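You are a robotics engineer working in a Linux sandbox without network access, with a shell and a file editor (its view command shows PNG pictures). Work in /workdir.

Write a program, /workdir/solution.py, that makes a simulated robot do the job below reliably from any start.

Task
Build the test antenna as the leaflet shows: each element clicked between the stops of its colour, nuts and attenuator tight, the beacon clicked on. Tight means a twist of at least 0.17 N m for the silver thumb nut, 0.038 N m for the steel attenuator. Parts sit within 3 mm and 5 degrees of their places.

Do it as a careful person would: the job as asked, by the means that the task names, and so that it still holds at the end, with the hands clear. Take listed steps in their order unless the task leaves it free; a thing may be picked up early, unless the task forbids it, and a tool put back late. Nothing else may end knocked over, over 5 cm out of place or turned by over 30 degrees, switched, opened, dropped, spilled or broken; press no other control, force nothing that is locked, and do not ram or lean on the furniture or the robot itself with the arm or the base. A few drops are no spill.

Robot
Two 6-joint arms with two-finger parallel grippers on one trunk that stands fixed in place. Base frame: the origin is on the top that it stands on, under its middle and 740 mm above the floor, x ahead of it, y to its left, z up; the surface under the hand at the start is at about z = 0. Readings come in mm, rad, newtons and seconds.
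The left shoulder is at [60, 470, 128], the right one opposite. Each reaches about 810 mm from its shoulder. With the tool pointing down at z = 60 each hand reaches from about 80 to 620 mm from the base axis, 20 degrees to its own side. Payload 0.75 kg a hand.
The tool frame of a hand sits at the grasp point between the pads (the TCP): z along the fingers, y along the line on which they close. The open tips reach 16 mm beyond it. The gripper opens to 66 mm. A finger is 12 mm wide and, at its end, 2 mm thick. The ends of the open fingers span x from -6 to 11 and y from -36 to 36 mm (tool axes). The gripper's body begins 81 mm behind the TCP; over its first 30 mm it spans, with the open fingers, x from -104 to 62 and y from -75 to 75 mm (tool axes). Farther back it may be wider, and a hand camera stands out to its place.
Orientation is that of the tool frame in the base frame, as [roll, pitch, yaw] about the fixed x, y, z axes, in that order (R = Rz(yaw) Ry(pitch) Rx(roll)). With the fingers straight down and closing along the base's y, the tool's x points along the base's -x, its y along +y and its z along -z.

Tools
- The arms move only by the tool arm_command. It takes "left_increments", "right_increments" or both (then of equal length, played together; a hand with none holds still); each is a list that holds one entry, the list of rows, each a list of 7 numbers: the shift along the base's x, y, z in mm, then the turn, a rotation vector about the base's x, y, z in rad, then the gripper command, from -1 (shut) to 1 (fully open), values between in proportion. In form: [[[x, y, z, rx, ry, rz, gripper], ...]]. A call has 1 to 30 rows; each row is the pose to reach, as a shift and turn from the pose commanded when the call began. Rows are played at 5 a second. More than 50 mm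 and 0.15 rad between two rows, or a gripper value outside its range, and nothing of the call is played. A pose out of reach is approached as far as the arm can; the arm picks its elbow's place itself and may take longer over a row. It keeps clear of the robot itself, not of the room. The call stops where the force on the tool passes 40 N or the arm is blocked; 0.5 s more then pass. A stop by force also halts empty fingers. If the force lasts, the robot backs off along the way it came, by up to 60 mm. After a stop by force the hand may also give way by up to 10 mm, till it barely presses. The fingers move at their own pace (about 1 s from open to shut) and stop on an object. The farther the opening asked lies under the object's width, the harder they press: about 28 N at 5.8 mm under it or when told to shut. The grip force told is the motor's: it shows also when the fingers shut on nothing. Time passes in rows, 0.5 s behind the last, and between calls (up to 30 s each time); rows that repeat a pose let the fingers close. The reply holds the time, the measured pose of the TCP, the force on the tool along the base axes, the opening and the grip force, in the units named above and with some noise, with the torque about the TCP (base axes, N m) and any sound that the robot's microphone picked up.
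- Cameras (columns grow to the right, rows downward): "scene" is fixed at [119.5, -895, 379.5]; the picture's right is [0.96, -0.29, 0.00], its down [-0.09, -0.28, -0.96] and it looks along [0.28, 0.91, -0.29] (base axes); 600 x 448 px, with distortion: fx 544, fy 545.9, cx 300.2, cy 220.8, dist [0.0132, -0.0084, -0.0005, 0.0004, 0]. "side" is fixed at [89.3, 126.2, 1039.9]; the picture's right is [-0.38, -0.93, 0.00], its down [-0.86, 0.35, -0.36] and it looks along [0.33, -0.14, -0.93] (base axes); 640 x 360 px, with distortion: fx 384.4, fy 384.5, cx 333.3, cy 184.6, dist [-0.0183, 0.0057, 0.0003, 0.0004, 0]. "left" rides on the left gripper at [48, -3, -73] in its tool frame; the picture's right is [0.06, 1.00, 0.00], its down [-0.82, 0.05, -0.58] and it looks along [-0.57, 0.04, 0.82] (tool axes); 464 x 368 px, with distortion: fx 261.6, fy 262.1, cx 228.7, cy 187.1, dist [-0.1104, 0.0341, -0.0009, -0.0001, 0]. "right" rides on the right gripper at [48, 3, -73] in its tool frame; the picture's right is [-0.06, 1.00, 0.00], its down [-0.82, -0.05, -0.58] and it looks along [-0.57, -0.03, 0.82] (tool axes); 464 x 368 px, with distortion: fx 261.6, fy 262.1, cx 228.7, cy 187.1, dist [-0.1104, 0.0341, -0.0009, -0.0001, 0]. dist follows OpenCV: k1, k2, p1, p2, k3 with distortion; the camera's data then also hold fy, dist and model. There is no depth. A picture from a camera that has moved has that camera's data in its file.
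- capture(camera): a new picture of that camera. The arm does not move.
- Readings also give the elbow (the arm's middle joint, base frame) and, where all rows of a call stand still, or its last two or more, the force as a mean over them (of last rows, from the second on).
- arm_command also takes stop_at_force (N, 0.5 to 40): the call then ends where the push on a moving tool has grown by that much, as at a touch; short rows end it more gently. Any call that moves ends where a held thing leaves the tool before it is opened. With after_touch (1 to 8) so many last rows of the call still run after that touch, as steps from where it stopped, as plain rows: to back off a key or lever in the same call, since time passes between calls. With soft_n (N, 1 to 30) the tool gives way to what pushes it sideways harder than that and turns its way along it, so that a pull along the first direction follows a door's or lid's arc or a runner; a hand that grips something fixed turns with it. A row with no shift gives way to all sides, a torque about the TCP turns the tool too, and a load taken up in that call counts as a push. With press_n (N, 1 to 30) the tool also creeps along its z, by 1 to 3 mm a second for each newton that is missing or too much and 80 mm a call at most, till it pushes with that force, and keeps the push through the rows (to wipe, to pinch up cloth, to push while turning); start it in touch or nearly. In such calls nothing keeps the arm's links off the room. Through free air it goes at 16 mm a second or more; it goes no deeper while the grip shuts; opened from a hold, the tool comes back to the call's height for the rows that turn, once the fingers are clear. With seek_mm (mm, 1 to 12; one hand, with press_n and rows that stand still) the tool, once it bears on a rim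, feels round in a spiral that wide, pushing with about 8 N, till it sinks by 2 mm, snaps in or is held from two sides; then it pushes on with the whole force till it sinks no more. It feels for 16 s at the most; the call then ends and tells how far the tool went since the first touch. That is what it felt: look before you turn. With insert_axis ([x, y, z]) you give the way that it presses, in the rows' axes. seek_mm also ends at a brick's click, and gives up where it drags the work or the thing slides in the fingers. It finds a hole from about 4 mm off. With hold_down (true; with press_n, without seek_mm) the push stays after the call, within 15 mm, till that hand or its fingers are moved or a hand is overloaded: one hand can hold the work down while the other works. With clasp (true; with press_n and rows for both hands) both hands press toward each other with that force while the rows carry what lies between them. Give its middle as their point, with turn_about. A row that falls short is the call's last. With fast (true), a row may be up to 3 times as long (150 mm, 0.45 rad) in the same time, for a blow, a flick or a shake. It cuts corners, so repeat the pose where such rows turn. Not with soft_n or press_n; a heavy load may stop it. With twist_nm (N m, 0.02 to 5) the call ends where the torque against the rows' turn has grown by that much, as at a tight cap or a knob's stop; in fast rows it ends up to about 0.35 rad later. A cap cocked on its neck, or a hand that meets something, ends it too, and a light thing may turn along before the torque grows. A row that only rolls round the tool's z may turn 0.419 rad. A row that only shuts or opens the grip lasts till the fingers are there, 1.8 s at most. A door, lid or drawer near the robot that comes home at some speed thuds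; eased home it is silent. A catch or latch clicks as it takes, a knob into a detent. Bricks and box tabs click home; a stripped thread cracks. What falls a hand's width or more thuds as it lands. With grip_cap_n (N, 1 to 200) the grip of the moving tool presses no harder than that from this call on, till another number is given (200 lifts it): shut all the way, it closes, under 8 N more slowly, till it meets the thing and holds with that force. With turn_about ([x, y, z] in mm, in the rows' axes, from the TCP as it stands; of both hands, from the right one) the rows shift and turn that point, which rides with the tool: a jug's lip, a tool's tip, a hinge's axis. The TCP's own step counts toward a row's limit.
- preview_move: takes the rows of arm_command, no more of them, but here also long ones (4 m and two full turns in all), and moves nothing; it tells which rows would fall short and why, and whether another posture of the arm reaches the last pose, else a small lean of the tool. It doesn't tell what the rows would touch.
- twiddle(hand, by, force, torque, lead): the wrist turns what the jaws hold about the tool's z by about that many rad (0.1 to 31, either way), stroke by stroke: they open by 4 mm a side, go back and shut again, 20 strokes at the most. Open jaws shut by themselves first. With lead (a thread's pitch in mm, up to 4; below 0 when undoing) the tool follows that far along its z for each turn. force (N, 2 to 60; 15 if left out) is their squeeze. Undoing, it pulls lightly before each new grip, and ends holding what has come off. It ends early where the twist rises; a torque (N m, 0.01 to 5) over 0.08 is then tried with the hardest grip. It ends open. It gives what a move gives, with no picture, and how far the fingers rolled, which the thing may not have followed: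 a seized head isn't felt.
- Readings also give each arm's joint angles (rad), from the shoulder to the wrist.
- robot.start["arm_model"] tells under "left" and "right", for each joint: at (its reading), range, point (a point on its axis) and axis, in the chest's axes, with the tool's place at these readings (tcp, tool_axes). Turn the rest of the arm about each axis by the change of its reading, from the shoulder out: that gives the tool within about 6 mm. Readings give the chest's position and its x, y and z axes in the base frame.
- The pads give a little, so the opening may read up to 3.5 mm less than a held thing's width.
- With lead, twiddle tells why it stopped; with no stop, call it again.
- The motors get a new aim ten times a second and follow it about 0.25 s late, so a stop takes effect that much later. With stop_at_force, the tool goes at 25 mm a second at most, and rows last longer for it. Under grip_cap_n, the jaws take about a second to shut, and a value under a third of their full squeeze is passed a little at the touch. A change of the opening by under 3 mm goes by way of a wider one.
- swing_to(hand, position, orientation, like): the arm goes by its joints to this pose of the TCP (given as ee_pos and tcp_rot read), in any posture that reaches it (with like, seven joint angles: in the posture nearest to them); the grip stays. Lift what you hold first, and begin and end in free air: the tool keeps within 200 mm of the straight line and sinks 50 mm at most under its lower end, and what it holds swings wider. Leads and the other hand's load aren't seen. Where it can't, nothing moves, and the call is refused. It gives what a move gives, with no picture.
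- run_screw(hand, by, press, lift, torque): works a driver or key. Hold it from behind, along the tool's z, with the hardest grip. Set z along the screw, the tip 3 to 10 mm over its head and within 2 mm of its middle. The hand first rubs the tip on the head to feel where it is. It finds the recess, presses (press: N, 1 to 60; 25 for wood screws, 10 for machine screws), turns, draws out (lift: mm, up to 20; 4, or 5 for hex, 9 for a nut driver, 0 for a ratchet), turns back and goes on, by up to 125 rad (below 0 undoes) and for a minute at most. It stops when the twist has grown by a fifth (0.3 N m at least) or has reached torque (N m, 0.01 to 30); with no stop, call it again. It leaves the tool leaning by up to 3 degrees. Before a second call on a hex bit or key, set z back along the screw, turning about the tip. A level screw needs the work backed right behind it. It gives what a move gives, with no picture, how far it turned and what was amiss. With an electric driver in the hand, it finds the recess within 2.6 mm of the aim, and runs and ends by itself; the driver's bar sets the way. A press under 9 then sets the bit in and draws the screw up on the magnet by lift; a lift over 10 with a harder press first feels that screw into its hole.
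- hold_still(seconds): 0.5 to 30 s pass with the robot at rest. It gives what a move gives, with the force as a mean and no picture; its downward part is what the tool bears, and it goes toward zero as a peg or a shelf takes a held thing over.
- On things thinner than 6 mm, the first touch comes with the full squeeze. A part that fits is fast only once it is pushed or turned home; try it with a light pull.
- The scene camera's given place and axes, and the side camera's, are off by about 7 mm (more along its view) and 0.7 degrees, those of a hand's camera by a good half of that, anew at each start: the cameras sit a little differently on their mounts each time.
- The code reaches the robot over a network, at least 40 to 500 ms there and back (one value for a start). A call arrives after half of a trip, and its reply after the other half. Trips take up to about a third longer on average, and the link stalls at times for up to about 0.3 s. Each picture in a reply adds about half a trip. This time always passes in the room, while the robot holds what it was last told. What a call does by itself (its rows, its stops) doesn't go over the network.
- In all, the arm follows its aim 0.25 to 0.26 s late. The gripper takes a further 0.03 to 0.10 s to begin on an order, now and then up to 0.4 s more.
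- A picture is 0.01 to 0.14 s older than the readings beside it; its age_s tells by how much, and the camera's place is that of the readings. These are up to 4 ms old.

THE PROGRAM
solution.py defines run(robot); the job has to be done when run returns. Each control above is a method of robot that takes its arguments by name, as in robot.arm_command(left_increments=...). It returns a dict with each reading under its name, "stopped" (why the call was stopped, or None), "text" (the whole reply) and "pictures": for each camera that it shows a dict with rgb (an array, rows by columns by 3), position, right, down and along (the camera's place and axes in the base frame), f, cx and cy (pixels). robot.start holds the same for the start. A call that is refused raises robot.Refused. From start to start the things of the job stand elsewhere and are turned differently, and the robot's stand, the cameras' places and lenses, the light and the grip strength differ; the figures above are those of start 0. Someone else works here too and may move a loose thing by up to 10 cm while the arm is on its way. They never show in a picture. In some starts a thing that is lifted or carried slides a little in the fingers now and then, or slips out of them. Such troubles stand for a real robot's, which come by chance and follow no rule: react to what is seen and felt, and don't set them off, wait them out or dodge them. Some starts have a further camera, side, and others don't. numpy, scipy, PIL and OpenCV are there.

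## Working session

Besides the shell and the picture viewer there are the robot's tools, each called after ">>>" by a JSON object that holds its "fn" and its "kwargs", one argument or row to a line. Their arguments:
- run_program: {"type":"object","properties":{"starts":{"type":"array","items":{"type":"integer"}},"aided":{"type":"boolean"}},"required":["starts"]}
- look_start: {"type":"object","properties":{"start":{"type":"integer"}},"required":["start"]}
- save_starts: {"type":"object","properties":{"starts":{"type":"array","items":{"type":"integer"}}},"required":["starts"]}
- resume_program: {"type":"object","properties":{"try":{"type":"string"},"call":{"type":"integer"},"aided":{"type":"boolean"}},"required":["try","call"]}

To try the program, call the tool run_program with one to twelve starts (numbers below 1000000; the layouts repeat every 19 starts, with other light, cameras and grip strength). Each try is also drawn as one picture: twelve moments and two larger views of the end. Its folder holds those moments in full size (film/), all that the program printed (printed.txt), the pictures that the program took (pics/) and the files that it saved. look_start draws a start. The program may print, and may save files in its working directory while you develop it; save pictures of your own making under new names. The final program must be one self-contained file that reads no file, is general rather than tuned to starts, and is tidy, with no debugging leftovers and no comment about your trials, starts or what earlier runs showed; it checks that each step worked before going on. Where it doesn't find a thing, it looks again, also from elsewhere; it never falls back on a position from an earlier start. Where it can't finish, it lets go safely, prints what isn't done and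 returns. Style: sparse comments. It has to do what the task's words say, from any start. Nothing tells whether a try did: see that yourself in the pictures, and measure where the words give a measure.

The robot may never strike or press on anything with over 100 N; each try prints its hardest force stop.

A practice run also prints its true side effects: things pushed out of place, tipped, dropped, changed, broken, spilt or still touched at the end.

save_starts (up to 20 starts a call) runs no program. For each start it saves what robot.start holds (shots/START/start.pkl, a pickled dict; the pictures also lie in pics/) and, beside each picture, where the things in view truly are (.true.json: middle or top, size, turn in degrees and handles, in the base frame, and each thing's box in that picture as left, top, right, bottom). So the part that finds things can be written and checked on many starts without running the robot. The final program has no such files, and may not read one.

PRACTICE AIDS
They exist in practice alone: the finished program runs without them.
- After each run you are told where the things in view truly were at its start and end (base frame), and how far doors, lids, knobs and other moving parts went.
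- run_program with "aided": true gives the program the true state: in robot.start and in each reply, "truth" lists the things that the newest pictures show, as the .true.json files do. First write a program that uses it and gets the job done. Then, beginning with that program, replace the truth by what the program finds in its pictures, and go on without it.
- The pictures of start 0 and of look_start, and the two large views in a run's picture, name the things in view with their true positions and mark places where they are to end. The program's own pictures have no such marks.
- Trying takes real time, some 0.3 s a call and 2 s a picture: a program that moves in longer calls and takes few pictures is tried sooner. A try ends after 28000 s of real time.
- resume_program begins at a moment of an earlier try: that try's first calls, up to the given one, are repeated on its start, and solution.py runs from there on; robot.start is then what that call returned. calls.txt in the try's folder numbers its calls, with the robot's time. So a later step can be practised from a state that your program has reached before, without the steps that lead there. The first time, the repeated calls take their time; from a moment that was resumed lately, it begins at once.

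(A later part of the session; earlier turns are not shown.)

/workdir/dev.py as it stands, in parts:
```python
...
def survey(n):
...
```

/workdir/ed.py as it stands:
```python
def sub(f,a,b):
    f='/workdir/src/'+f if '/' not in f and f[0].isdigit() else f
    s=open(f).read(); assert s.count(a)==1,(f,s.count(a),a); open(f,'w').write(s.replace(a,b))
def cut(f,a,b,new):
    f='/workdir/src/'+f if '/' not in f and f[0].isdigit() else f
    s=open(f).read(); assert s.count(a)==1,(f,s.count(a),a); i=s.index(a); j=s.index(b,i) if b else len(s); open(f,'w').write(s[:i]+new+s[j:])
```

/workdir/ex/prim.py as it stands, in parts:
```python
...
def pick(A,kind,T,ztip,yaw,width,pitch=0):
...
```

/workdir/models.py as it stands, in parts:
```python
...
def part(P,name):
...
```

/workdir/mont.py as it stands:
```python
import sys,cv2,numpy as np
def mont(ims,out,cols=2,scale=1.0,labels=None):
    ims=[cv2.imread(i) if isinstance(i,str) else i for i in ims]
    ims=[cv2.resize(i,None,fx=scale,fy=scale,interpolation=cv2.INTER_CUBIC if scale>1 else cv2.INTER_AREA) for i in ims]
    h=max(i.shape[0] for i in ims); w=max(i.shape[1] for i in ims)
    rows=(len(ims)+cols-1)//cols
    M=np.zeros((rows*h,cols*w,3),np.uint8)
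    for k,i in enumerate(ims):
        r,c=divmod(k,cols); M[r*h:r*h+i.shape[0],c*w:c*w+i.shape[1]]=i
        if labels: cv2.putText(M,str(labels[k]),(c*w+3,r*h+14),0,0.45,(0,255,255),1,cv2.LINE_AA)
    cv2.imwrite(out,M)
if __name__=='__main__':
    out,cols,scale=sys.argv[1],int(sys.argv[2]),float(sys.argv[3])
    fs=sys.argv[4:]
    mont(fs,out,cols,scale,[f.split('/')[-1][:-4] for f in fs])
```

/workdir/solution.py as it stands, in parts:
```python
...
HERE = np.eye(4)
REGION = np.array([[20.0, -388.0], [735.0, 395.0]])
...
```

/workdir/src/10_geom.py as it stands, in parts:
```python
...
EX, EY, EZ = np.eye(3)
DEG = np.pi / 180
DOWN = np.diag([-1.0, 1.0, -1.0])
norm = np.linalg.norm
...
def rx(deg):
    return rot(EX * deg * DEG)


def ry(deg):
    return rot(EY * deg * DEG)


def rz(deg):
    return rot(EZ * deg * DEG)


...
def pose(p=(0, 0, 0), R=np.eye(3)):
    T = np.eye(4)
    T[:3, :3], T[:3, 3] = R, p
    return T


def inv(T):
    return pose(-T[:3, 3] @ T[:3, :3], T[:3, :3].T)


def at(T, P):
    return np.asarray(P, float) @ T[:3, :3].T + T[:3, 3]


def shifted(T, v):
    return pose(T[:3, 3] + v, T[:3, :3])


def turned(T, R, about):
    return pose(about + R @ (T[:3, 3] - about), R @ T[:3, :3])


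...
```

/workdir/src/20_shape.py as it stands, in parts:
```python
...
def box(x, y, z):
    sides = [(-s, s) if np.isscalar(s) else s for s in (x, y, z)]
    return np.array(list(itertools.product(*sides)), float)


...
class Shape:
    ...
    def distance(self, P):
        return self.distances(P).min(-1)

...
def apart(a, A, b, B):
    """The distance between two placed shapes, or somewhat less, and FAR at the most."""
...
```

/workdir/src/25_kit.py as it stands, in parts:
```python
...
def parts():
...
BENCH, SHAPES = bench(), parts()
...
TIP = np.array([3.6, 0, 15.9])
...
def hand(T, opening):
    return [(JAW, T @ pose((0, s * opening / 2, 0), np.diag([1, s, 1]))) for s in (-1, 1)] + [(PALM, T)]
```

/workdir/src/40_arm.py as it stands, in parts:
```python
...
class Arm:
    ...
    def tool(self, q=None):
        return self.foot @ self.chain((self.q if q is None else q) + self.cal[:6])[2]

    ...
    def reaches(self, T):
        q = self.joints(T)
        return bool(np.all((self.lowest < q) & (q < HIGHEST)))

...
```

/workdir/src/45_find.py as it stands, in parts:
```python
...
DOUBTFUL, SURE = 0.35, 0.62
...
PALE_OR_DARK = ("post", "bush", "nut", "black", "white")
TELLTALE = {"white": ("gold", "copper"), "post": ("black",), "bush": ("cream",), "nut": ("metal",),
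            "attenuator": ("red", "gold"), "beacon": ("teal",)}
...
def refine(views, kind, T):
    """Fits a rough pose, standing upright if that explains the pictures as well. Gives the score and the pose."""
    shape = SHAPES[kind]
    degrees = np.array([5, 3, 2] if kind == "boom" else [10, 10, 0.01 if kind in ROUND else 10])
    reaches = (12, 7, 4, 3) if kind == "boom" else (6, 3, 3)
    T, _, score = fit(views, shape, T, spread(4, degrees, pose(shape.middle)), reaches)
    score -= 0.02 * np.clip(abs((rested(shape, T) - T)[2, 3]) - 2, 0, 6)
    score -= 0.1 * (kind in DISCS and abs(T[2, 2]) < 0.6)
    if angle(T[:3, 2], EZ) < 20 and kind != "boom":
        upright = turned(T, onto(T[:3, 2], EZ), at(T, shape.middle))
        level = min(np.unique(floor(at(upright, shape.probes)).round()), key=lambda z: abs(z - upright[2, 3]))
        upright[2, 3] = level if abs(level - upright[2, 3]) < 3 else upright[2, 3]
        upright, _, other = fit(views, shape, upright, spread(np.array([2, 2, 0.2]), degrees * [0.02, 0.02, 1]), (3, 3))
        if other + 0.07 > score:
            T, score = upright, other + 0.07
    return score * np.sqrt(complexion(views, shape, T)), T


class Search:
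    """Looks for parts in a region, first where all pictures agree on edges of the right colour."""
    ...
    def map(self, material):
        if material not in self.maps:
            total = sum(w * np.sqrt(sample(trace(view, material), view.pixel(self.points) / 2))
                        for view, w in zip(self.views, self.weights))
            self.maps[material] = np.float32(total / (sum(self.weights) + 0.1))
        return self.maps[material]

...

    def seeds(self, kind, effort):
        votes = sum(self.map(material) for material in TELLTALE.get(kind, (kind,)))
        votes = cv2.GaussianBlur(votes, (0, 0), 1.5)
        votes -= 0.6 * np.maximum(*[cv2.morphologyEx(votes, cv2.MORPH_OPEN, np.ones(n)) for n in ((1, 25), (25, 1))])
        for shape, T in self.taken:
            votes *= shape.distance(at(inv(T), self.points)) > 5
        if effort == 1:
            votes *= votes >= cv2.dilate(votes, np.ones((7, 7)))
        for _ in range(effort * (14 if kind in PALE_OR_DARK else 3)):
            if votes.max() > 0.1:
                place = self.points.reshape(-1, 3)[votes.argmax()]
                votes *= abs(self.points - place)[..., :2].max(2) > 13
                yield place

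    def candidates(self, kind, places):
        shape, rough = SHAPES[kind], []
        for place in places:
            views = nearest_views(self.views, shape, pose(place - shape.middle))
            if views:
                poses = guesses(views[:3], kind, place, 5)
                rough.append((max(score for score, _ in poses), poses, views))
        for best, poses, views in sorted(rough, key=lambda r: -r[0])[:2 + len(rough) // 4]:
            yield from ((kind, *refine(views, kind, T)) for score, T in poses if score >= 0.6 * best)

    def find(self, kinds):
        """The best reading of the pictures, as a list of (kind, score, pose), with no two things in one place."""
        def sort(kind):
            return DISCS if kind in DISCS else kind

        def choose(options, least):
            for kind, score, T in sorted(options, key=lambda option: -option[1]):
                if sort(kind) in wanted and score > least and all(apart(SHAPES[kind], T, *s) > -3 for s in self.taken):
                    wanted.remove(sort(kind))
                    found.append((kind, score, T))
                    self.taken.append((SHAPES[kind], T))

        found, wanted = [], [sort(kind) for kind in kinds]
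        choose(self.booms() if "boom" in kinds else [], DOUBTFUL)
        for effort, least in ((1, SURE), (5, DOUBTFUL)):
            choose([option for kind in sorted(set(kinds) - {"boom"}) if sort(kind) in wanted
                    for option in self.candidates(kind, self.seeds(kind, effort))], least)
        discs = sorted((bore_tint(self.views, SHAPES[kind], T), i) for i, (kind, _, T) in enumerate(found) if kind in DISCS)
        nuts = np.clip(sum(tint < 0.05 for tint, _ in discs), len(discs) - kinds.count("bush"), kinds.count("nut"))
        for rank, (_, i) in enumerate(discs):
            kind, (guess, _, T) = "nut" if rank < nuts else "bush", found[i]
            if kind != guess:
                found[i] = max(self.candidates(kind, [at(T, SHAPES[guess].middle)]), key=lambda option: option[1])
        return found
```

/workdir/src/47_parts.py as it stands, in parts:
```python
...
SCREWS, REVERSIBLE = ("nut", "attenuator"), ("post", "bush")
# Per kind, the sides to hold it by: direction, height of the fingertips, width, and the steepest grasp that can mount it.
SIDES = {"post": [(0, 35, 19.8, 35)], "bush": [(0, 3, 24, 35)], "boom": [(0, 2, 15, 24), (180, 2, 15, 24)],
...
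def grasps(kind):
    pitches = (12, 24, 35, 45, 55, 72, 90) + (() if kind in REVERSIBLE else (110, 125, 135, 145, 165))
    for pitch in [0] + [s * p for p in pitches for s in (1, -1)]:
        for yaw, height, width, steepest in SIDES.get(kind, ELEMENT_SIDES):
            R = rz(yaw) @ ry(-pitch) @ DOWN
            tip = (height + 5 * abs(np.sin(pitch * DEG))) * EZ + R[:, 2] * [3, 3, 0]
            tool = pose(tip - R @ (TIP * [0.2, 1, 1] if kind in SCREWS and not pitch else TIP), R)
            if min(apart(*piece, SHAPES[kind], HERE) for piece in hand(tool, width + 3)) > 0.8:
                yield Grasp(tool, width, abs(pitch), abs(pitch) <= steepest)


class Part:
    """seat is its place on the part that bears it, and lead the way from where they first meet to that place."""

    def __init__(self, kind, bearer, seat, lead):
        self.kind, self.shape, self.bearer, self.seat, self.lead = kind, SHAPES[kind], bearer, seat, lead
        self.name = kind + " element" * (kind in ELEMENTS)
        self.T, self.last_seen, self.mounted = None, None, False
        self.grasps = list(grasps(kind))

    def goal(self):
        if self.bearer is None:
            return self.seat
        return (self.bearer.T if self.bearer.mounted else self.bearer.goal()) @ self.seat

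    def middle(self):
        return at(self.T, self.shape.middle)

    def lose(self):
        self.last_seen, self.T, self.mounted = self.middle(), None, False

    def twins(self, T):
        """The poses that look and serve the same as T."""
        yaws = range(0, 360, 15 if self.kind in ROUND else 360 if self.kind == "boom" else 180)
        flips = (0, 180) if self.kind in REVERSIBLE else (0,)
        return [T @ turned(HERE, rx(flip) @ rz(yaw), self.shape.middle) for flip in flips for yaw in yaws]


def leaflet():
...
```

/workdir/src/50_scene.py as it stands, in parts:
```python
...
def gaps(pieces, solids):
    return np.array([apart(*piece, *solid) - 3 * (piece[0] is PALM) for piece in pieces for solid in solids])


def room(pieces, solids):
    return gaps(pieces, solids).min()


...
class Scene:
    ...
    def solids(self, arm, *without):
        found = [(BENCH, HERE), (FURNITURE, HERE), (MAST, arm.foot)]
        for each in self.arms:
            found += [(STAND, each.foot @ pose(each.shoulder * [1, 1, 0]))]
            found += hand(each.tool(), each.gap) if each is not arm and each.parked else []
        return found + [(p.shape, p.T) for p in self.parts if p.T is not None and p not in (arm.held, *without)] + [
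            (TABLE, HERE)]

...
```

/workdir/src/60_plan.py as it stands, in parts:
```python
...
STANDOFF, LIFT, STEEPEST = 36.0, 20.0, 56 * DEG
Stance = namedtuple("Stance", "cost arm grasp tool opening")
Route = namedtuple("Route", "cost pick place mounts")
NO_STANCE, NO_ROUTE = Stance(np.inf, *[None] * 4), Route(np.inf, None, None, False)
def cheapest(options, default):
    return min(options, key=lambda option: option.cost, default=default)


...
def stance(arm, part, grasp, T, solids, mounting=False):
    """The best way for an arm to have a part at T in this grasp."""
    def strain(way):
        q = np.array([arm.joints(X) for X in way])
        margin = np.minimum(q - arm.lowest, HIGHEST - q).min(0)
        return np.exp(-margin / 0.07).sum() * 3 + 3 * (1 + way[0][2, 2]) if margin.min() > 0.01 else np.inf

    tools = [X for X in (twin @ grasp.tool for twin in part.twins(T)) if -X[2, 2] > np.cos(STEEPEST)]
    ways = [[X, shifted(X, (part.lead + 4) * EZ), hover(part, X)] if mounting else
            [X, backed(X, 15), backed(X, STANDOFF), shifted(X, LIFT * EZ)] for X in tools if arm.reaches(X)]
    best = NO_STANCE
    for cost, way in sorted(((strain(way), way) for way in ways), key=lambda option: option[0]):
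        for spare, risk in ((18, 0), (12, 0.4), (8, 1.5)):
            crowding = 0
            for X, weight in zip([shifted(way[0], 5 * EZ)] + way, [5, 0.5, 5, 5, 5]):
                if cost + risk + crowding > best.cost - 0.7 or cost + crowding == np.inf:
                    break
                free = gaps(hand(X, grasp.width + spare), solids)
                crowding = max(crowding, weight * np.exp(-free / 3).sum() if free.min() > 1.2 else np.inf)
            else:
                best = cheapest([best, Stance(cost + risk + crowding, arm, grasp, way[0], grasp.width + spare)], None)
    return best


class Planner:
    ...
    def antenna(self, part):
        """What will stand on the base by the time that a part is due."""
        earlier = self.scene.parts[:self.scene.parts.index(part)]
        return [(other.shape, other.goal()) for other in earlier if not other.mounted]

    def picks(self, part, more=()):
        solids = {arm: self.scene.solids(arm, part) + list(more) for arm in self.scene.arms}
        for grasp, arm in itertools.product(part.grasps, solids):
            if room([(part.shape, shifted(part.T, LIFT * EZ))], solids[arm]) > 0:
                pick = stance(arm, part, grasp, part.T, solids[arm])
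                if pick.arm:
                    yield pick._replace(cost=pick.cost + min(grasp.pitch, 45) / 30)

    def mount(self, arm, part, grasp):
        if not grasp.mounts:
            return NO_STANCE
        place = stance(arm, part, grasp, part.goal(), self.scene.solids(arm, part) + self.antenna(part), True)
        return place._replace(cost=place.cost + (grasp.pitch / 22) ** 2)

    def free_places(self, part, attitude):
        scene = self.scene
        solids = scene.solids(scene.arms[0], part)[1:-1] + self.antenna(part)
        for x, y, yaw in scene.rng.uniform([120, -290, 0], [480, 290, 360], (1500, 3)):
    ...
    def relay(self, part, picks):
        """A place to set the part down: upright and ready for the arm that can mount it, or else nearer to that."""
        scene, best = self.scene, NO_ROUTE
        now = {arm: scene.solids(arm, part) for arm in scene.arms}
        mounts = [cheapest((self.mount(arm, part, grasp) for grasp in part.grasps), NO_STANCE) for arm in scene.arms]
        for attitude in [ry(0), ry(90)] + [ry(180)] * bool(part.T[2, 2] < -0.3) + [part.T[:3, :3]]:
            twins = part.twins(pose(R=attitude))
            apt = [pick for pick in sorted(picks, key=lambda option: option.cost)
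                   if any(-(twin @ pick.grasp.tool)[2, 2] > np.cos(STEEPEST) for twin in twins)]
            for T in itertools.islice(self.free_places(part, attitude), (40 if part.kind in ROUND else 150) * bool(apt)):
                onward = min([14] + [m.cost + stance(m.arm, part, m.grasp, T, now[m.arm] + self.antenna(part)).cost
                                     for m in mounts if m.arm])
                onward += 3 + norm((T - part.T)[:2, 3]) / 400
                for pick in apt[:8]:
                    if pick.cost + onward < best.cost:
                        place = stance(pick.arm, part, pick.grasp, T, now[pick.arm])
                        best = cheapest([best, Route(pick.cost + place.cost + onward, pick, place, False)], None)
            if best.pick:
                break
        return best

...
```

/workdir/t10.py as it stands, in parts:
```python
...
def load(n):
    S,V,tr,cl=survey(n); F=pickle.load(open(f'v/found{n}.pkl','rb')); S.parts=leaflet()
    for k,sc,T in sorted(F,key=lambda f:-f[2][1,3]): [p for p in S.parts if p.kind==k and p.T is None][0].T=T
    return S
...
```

View /workdir/v/a.png

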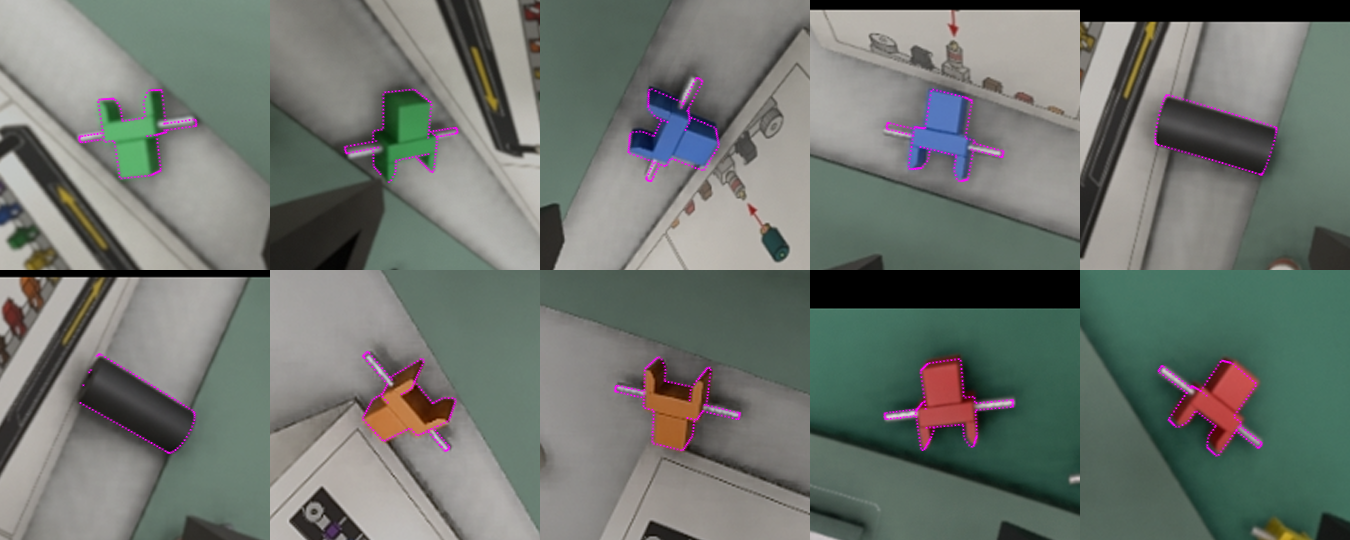

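```bash
cd /workdir && python3 - <<'E'
from ed import *
cut('47_parts.py','# Per kind, the sides','Grasp =','''# Per kind, where to hold it: direction, height of the fingertips, width, and the steepest grasp that can mount it.
SIDES = {"post": [(0, 33, 19.8, 35), (0, 18, 19.8, -1)], "bush": [(0, 3, 24, 35)], "nut": [(0, 4, 24.6, 0)],
         "boom": [(0, 2, 15, 24), (180, 2, 15, 24)], "attenuator": [(0, 10, 13.6, 0)], "beacon": [(0, 19, 21.4, 35)],
         "white": [(90, 18, 21.8, 35), (0, 24.7, 20, -1), (0, -1, 22.6, -1), (0, 4, 22.6, -1)]}
ELEMENT_SIDES = [(90, 18.5, 13.6, 35), (0, 19.5, 13.6, -1), (0, 23, 13.6, -1), (0, -1, 22.6, -1), (0, 4, 22.6, -1)]
''')
sub('47_parts.py','''R[:, 2] * [3, 3, 0]''','''R[:, 2] * [1, 1, 0] * (width / 7 if kind in ROUND else 1.2)''')
sub('47_parts.py','''            if min(apart(*piece, SHAPES[kind], HERE) for piece in hand(tool, width + 3)) > 0.8:
''','''            pads = at(tool, box((0, 4, 8), (width / 2 - 0.5,), (14, 11, 8, 5)))
            clear = min(apart(*piece, shape, HERE) for piece in hand(tool, width + 5)) > 1.7
            if clear and np.sum(shape.distance(pads) < 0) > (1 if kind in ROUND else 4):
''')
sub('47_parts.py','''    pitches = (12''','''    shape = SHAPES[kind]
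    pitches = (12''')
E
python3 - <<'E'
from dev import *
for p in leaflet()[1:10:2]+leaflet()[4:5]+leaflet()[-2:]: print(p.kind,' '.join('%d%s'%(g.pitch,'x' if abs(g.tool[0,1])>.5 else 'l' if g.width==22.6 else '') for g in p.grasps))
E
timeout 500 python3 t10.py 194 196 198 201
```

```text
post 0 0 12 12 12 12 24 24 24 24 35 35 35 35 45 45 45 45 55 55 55 55 72 72 72 72 90 90 90 90
bush 0 12 12 24 24 35 35 45 45 55 55 72 72 90 90
nut 0 12 12 24 24 35 35 45 45 55 55 72 72 90 90 110 110 125 125 135 135 145 145
white 0x 12x 12x 24x 24x 35x 35x 45x 45x 55x 55x 72x 72l 72x 72l 90x 90l 90x 90l 110x 110l 110l 110x 110l 110l 125x 125l 125x 125l 125l 135x 135l 135x 135l 145x 145l 145x 145l 165x 165l 165x 165l
brown 0x 0 0 12x 12 12 12x 12 12 24x 24 24 24x 24 24 35x 35 35 35x 35 35 45x 45 45 45x 45 45 55x 55 55 55x 55 55 72x 72 72 72x 72 72 72l 90x 90 90l 90x 90 90l 110x 110l 110x 110l 125x 125x 135x 135l 135x 135l 145x 145l 145x 145l 165x 165l 165x 165l
boom 0 0 12 12 12 12 24 24 24 24 35 35 35 35 45 45 135 135 145 145 145 145
attenuator 0 12 12 24 24 35 35 45 45 55 55 72 72 90 90 110 110 125 125 135 135 145 145 165 165
beacon 0 12 12 24 24 35 35 45 45 55 55 72 72 90 90 110 110 125 125 135 135 145 145 165 165
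4 62s nut:NONE bla:R0/0/0>L0/0/2 red:L45/4/1>R0/0/2 ora:R12/1/1>R0/0/2 yel:L0/1/0>R0/0/2 blu:L0/0/0>R0/0/2 att:R12/1/0>L0/0/1 
6 53s bus:L24/4/2 {att 1>inf} bla:R0/0/0>L0/0/2 red:L12/2/2 yel:L0/0/0>R0/0/2 gre:NONE pur:L0/0/0>R0/0/2 att:NONE bea:R24/2/3 
8 42s bla:R0/0/0>L0/0/2 bro:R0/0/0>L0/0/1 ora:R0/1/0>L0/0/2 blu:NONE pur:L0/0/0>R0/0/2 bea:L24/4/2 
11 63s pos:R55/7/2>R35/2/4 {blu 0>inf} {att 1>4} bla:R0/0/0>L0/0/2 red:L12/1/3 ora:R90/5/1>R90/2/1>R90/2/1>R90/2/1> yel:L0/0/0>R0/0/2 blu:NONE pur:L0/0/0>R0/0/2 att:L24/4/1>L0/1/1 
```

```bash
cd /workdir && python3 - <<'E'
from ed import *
cut('47_parts.py','         "white": [(90','class Part','''         "white": [(90, 18, 21.8, 35), (0, 25, 20, -1), (0, -3, 22.6, -1), (0, 4, 22.6, -1)]}
ELEMENT_SIDES = [(90, 18.5, 13.6, 35), (0, 19.5, 13.6, -1), (0, 23, 13.6, -1), (0, -3, 22.6, -1), (0, 2, 22.6, -1)]
Grasp = namedtuple("Grasp", "tool width pitch mounts risk")


def grasps(kind):
    shape = SHAPES[kind]
    pitches = (12, 24, 35, 45, 55, 72, 90) + (() if kind in REVERSIBLE else (110, 125, 135, 145, 165))
    for pitch in [0] + [s * p for p in pitches for s in (1, -1)]:
        for yaw, height, width, steepest in SIDES.get(kind, ELEMENT_SIDES):
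            for depth in [width / 7] if kind in ROUND else [1.2, -2.6] if abs(pitch) in (72, 90, 110) else [1.2]:
                R = rz(yaw) @ ry(-pitch) @ DOWN
                tip = (height + 5 * abs(np.sin(pitch * DEG))) * EZ + R[:, 2] * [depth, depth, 0]
                tool = pose(tip - R @ (TIP * [0.2, 1, 1] if kind in SCREWS and not pitch else TIP), R)
                pads = at(tool, box((0, 4, 8), (width / 2 - 0.5,), (15, 13, 10, 7)))
                clear = min(apart(*piece, shape, HERE) for piece in hand(tool, width + 5)) > 1.3
                if clear and np.sum(shape.distance(pads) < 0) > (1 if kind in ROUND else 3):
                    risk = min(abs(pitch), 45) / 30 + 3 * (depth < 0)
                    yield Grasp(tool, width, abs(pitch), abs(pitch) <= steepest, risk)


''')
sub('60_plan.py','pick.cost + min(grasp.pitch, 45) / 30','pick.cost + grasp.risk')
sub('60_plan.py','(8, 1.5)):','(7, 1.5)):')
cut('60_plan.py','        mounts = [cheapest','                for pick in apt','''        mounts = [cheapest((self.mount(arm, part, grasp) for grasp in part.grasps), NO_STANCE) for arm in scene.arms]
        turns = [Stance(8, arm, grasp, None, None) for arm in scene.arms for grasp in part.grasps if grasp.pitch % 90 == 45]
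        for attitude in [ry(0), ry(90)] + [ry(180)] * bool(part.T[2, 2] < -0.3) + [part.T[:3, :3]]:
            twins = part.twins(pose(R=attitude))
            apt = [pick for pick in sorted(picks, key=lambda option: option.cost)
                   if any(-(twin @ pick.grasp.tool)[2, 2] > np.cos(STEEPEST) for twin in twins)]
            for T in itertools.islice(self.free_places(part, attitude), (40 if part.kind in ROUND else 150) * bool(apt)):
                onward = min([25] + [s.cost + stance(s.arm, part, s.grasp, T, now[s.arm] + self.antenna(part)).cost
                                     for s in (mounts if T[2, 2] > 0.7 else turns) if s.arm])
                onward += 3 + norm((T - part.T)[:2, 3]) / 400
''')
E
timeout 500 python3 t10.py 196 198 201
cat > t9.py <<'E'
from dev import *
n=194
S,V,tr,cl=survey(n); F=pickle.load(open(f'v/found{n}.pkl','rb'))
X=Search(V,REGION,S.solids(S.arms[0])[1:-1]+[(SHAPES[k],T) for k,s,T in F if s>.7]); c=np.array([238,-73,14])
for k in ('bush','nut'):
  for e in (1,5):
    sd=np.array(list(X.seeds(k,e))); d=abs(sd-c)[:,:2].max(1); print(k,e,len(sd),d.argmin(),d.min())
m=X.map('cream'); cv2.imwrite('v/a.png',cv2.resize(np.clip(m*400,0,255).astype('u1'),None,fx=3,fy=3))
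E
python3 t9.py
```

```text
6 48s bus:L24/4/2 {att 1>inf} bla:R0/0/0>L0/0/2 red:L12/2/2 yel:L0/0/0>R0/0/2 gre:NONE pur:L0/0/0>R0/0/2 att:NONE bea:R24/2/3 
8 58s bla:R0/0/0>L0/0/2 bro:R0/0/0>L0/0/1 ora:R0/1/0>L0/0/2 blu:L90/6/0>L45/5/1>R0/1/2 pur:L0/0/0>R0/0/2 bea:L24/4/2 
11 70s pos:R55/7/2>R35/2/4 {blu 0>inf} {att 1>4} bla:R0/0/0>L0/0/2 red:L12/1/3 ora:R110/4/1>R110/3/1>R35/8/1>R0/0/2 yel:L0/0/0>R0/0/2 blu:NONE pur:L0/0/0>R0/0/2 att:L24/4/1>L0/1/1 
bush 1 14 13 163.0
bush 5 70 60 17.0
nut 1 14 13 107.0
nut 5 70 57 21.0
```

View /workdir/v/a.png

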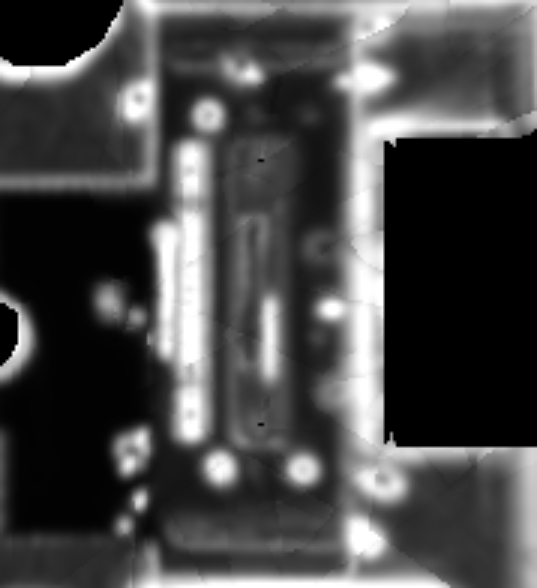

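```bash
cd /workdir && python3 - <<'E'
from ed import *
cut('45_find.py','    def seeds(','            if votes.max()','''    def seeds(self, kind, thorough):
        votes = sum(self.map(material) for material in TELLTALE.get(kind, (kind,)))
        votes = cv2.GaussianBlur(votes, (0, 0), 1.5)
        lines = np.maximum(*[cv2.morphologyEx(votes, cv2.MORPH_OPEN, np.ones(n)) for n in ((1, 25), (25, 1))])
        votes -= (0.2 if thorough else 0.6) * lines
        for shape, T in self.taken:
            votes *= shape.distance(at(inv(T), self.points)) > 5
        if not thorough:
            votes *= votes >= cv2.dilate(votes, np.ones((7, 7)))
        for _ in range(((3, 14), (20, 260))[thorough][kind in PALE_OR_DARK]):
''')
sub('45_find.py','((1, SURE), (5, DOUBTFUL))','((False, SURE), (True, DOUBTFUL))')
sub('45_find.py','for effort, least','for thorough, least')
sub('45_find.py','self.seeds(kind, effort)','self.seeds(kind, thorough)')
sub('45_find.py','[:2 + len(rough) // 4]','[:2 + int(len(rough) ** 0.5)]')
E
cat > t9.py <<'E'
from t10 import *
S=load(196); P=Planner(S); p=S.parts[13]; A=S.arms[1]; sol=S.solids(A,p)
for g in p.grasps:
    for tw in p.twins(p.T):
        X=tw@g.tool
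        if -X[2,2]>.55: print(g.pitch,g.width,g.risk,A.reaches(X),gaps(hand(X,g.width+7),sol).reshape(3,-1).min(1).round(1),end='; ')
E
python3 t9.py; timeout 400 python3 t8.py 194
```

```text
35 13.6 1.1666666666666667 False [-37.4  -7.5 -63.5]; 35 13.6 1.1666666666666667 False [-37.9  -9.6 -65.2]; 35 13.6 1.1666666666666667 False [ -2.9 -37.5 -61.5]; 35 13.6 1.1666666666666667 False [ -5.  -39.2 -63.6]; 45 13.6 1.5 False [-32.7  -0.9 -66.7]; 45 13.6 1.5 False [-34.7  -0.9 -67.2]; 45 13.6 1.5 False [ -0.9 -27.9 -58. ]; 45 13.6 1.5 False [ -0.8 -30.  -60.1]; 55 13.6 1.5 False [-22.2   2.4 -71.6]; 55 13.6 1.5 False [-24.3   0.6 -73.3]; 55 13.6 1.5 False [  2.4 -17.4 -44.6]; 55 13.6 1.5 False [  2.4 -19.5 -46.7]; 55 22.6 1.5 False [  0.1  -7.  -31.3]; 72 13.6 1.5 False [ -5.    3.6 -54. ]; 72 13.6 4.5 False [ -3.2   7.2 -52.2]; 72 13.6 1.5 False [ -7.1   3.6 -56.1]; 72 13.6 4.5 False [ -5.3   7.2 -54.3]; 72 22.6 1.5 False [ -1.   -1.  -40.7]; 72 22.6 4.5 False [ -0.9   1.7 -38.9]; 72 22.6 4.5 False [ -0.9   2.3 -41.9]; 72 13.6 1.5 False [  3.6  -1.3 -24.1]; 72 13.6 4.5 False [  7.2  -0.9 -22.3]; 72 13.6 1.5 False [  3.6  -2.6 -26.2]; 72 13.6 4.5 False [  7.2  -1.  -24.4]; 72 22.6 1.5 False [ -1.   -0.7 -10.8]; 72 22.6 4.5 False [ 2.   1.2 -9. ]; 72 22.6 4.5 False [  2.3  -0.7 -12. ]; 90 13.6 4.5 False [  1.    8.9 -15.3]; 90 13.6 1.5 False [ -0.9   5.1 -19.3]; 90 13.6 4.5 False [ -0.9   8.9 -17.4]; 90 22.6 1.5 False [ 5.7 -1.3 -3.9]; 90 22.6 4.5 False [ 9.5  0.8 -3.9]; 90 22.6 4.5 False [ 8.6  2.1 -5. ]; 90 13.6 1.5 False [ 5.1 -0.8 -4.9]; 90 13.6 4.5 False [ 8.9 -0.8 -3.8]; 90 22.6 1.5 False [-1.3  5.7  0.5]; 90 22.6 4.5 False [0.8 9.5 2.5]; 90 22.6 4.5 False [ 2.1  7.9 -0.5]; 110 13.6 4.5 True [0.7 7.  2.1]; 110 22.6 1.5 True [ 4.  -3.2 15.5]; 110 22.6 4.5 True [ 7.6 -1.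  17.3]; 110 22.6 1.5 True [ 4.  -0.2 12.5]; 110 22.6 4.5 True [ 7.6  0.4 14.4]; 110 22.6 1.5 False [-3.3  4.  19. ]; 110 22.6 4.5 False [-1.   7.6 19. ]; 110 22.6 1.5 False [-0.4  4.  18.2]; 110 22.6 4.5 False [ 0.3  7.6 19. ]; 125 22.6 1.5 True [ 3.  -3.4 -3.9]; 125 22.6 1.5 True [ 3.  -2.2 -3.9]; 125 22.6 1.5 True [-3.4  3.   3.2]; 125 22.6 1.5 True [-2.5  3.   3.2]; 135 22.6 1.5 False [  2.5  -3.5 -12.3]; 135 22.6 1.5 False [ -3.7   2.5 -19.2]; 145 22.6 1.5 False [  2.1  -3.7 -12.9]; 145 22.6 1.5 False [ -3.9   2.1 -20.8]; 194 193s Traceback (most recent call last):
  File "/workdir/t8.py", line 24, in <module>
    sheet(I[:140],14)
    ~~~~~^^^^^^^^^^^^
  File "/workdir/dev.py", line 74, in sheet
    ims=list(ims); ims+=[ims[0]*0]*(-len(ims)%cols); cv2.imwrite(f,np.vstack([np.hstack(ims[i:i+cols]) for i in range(0,len(ims),cols)]))
                         ~~~^^^
IndexError: list index out of range
```

```bash
cd /workdir && python3 - <<'E'
from ed import *
cut('60_plan.py','    def picks(','    def mount','''    def picks(self, part, more=()):
        """Ways to take a part up. Where none is roomy, the fingers may also come askew and swivel it as they shut."""
        solids, least = {arm: self.scene.solids(arm, part) + list(more) for arm in self.scene.arms}, np.inf
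        if min(room([(part.shape, shifted(part.T, LIFT * EZ))], others) for others in solids.values()) < 0:
            return
        for grasp, arm in itertools.product(part.grasps, solids):
            pick = stance(arm, part, grasp, part.T, solids[arm])
            least = min(least, pick.cost + grasp.risk)
            if pick.arm:
                yield pick._replace(cost=pick.cost + grasp.risk)
        for grasp, arm, R in itertools.product(part.grasps * bool(least > 9), solids, ASKEW):
            askew = grasp._replace(tool=grasp.tool @ turned(HERE, R, TIP), width=grasp.width + 2)
            pick = stance(arm, part, askew, part.T, solids[arm] + [(part.shape, part.T)])
            if pick.arm:
                yield pick._replace(cost=pick.cost + grasp.risk, grasp=grasp)

''')
sub('60_plan.py','Stance = named','ASKEW = [rz(yaw) @ rx(roll) for yaw in (-22, 0, 22) for roll in (-12, 0, 12) if yaw or roll]\nStance = named')
E
timeout 500 python3 t10.py 196 201
```

```text
6 144s bus:L24/4/2 {att 1>3} bla:R0/0/0>L0/0/2 red:L12/2/2 yel:L0/0/0>R0/0/2 gre:R110/7/1>R90/3/1>R90/2/1>R90/2/1> pur:L0/0/0>R0/0/2 att:R12/3/0>L0/0/1 bea:R24/2/3 
11 105s pos:R55/7/2>R35/2/4 {att 1>4} bla:R0/0/0>L0/0/2 red:L12/1/3 ora:R110/4/1>R110/3/1>R35/8/1>R0/0/2 yel:L0/0/0>R0/0/2 blu:L12/2/0>R0/0/2 pur:L0/0/0>R0/0/2 att:L24/4/1>L0/1/1 
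```

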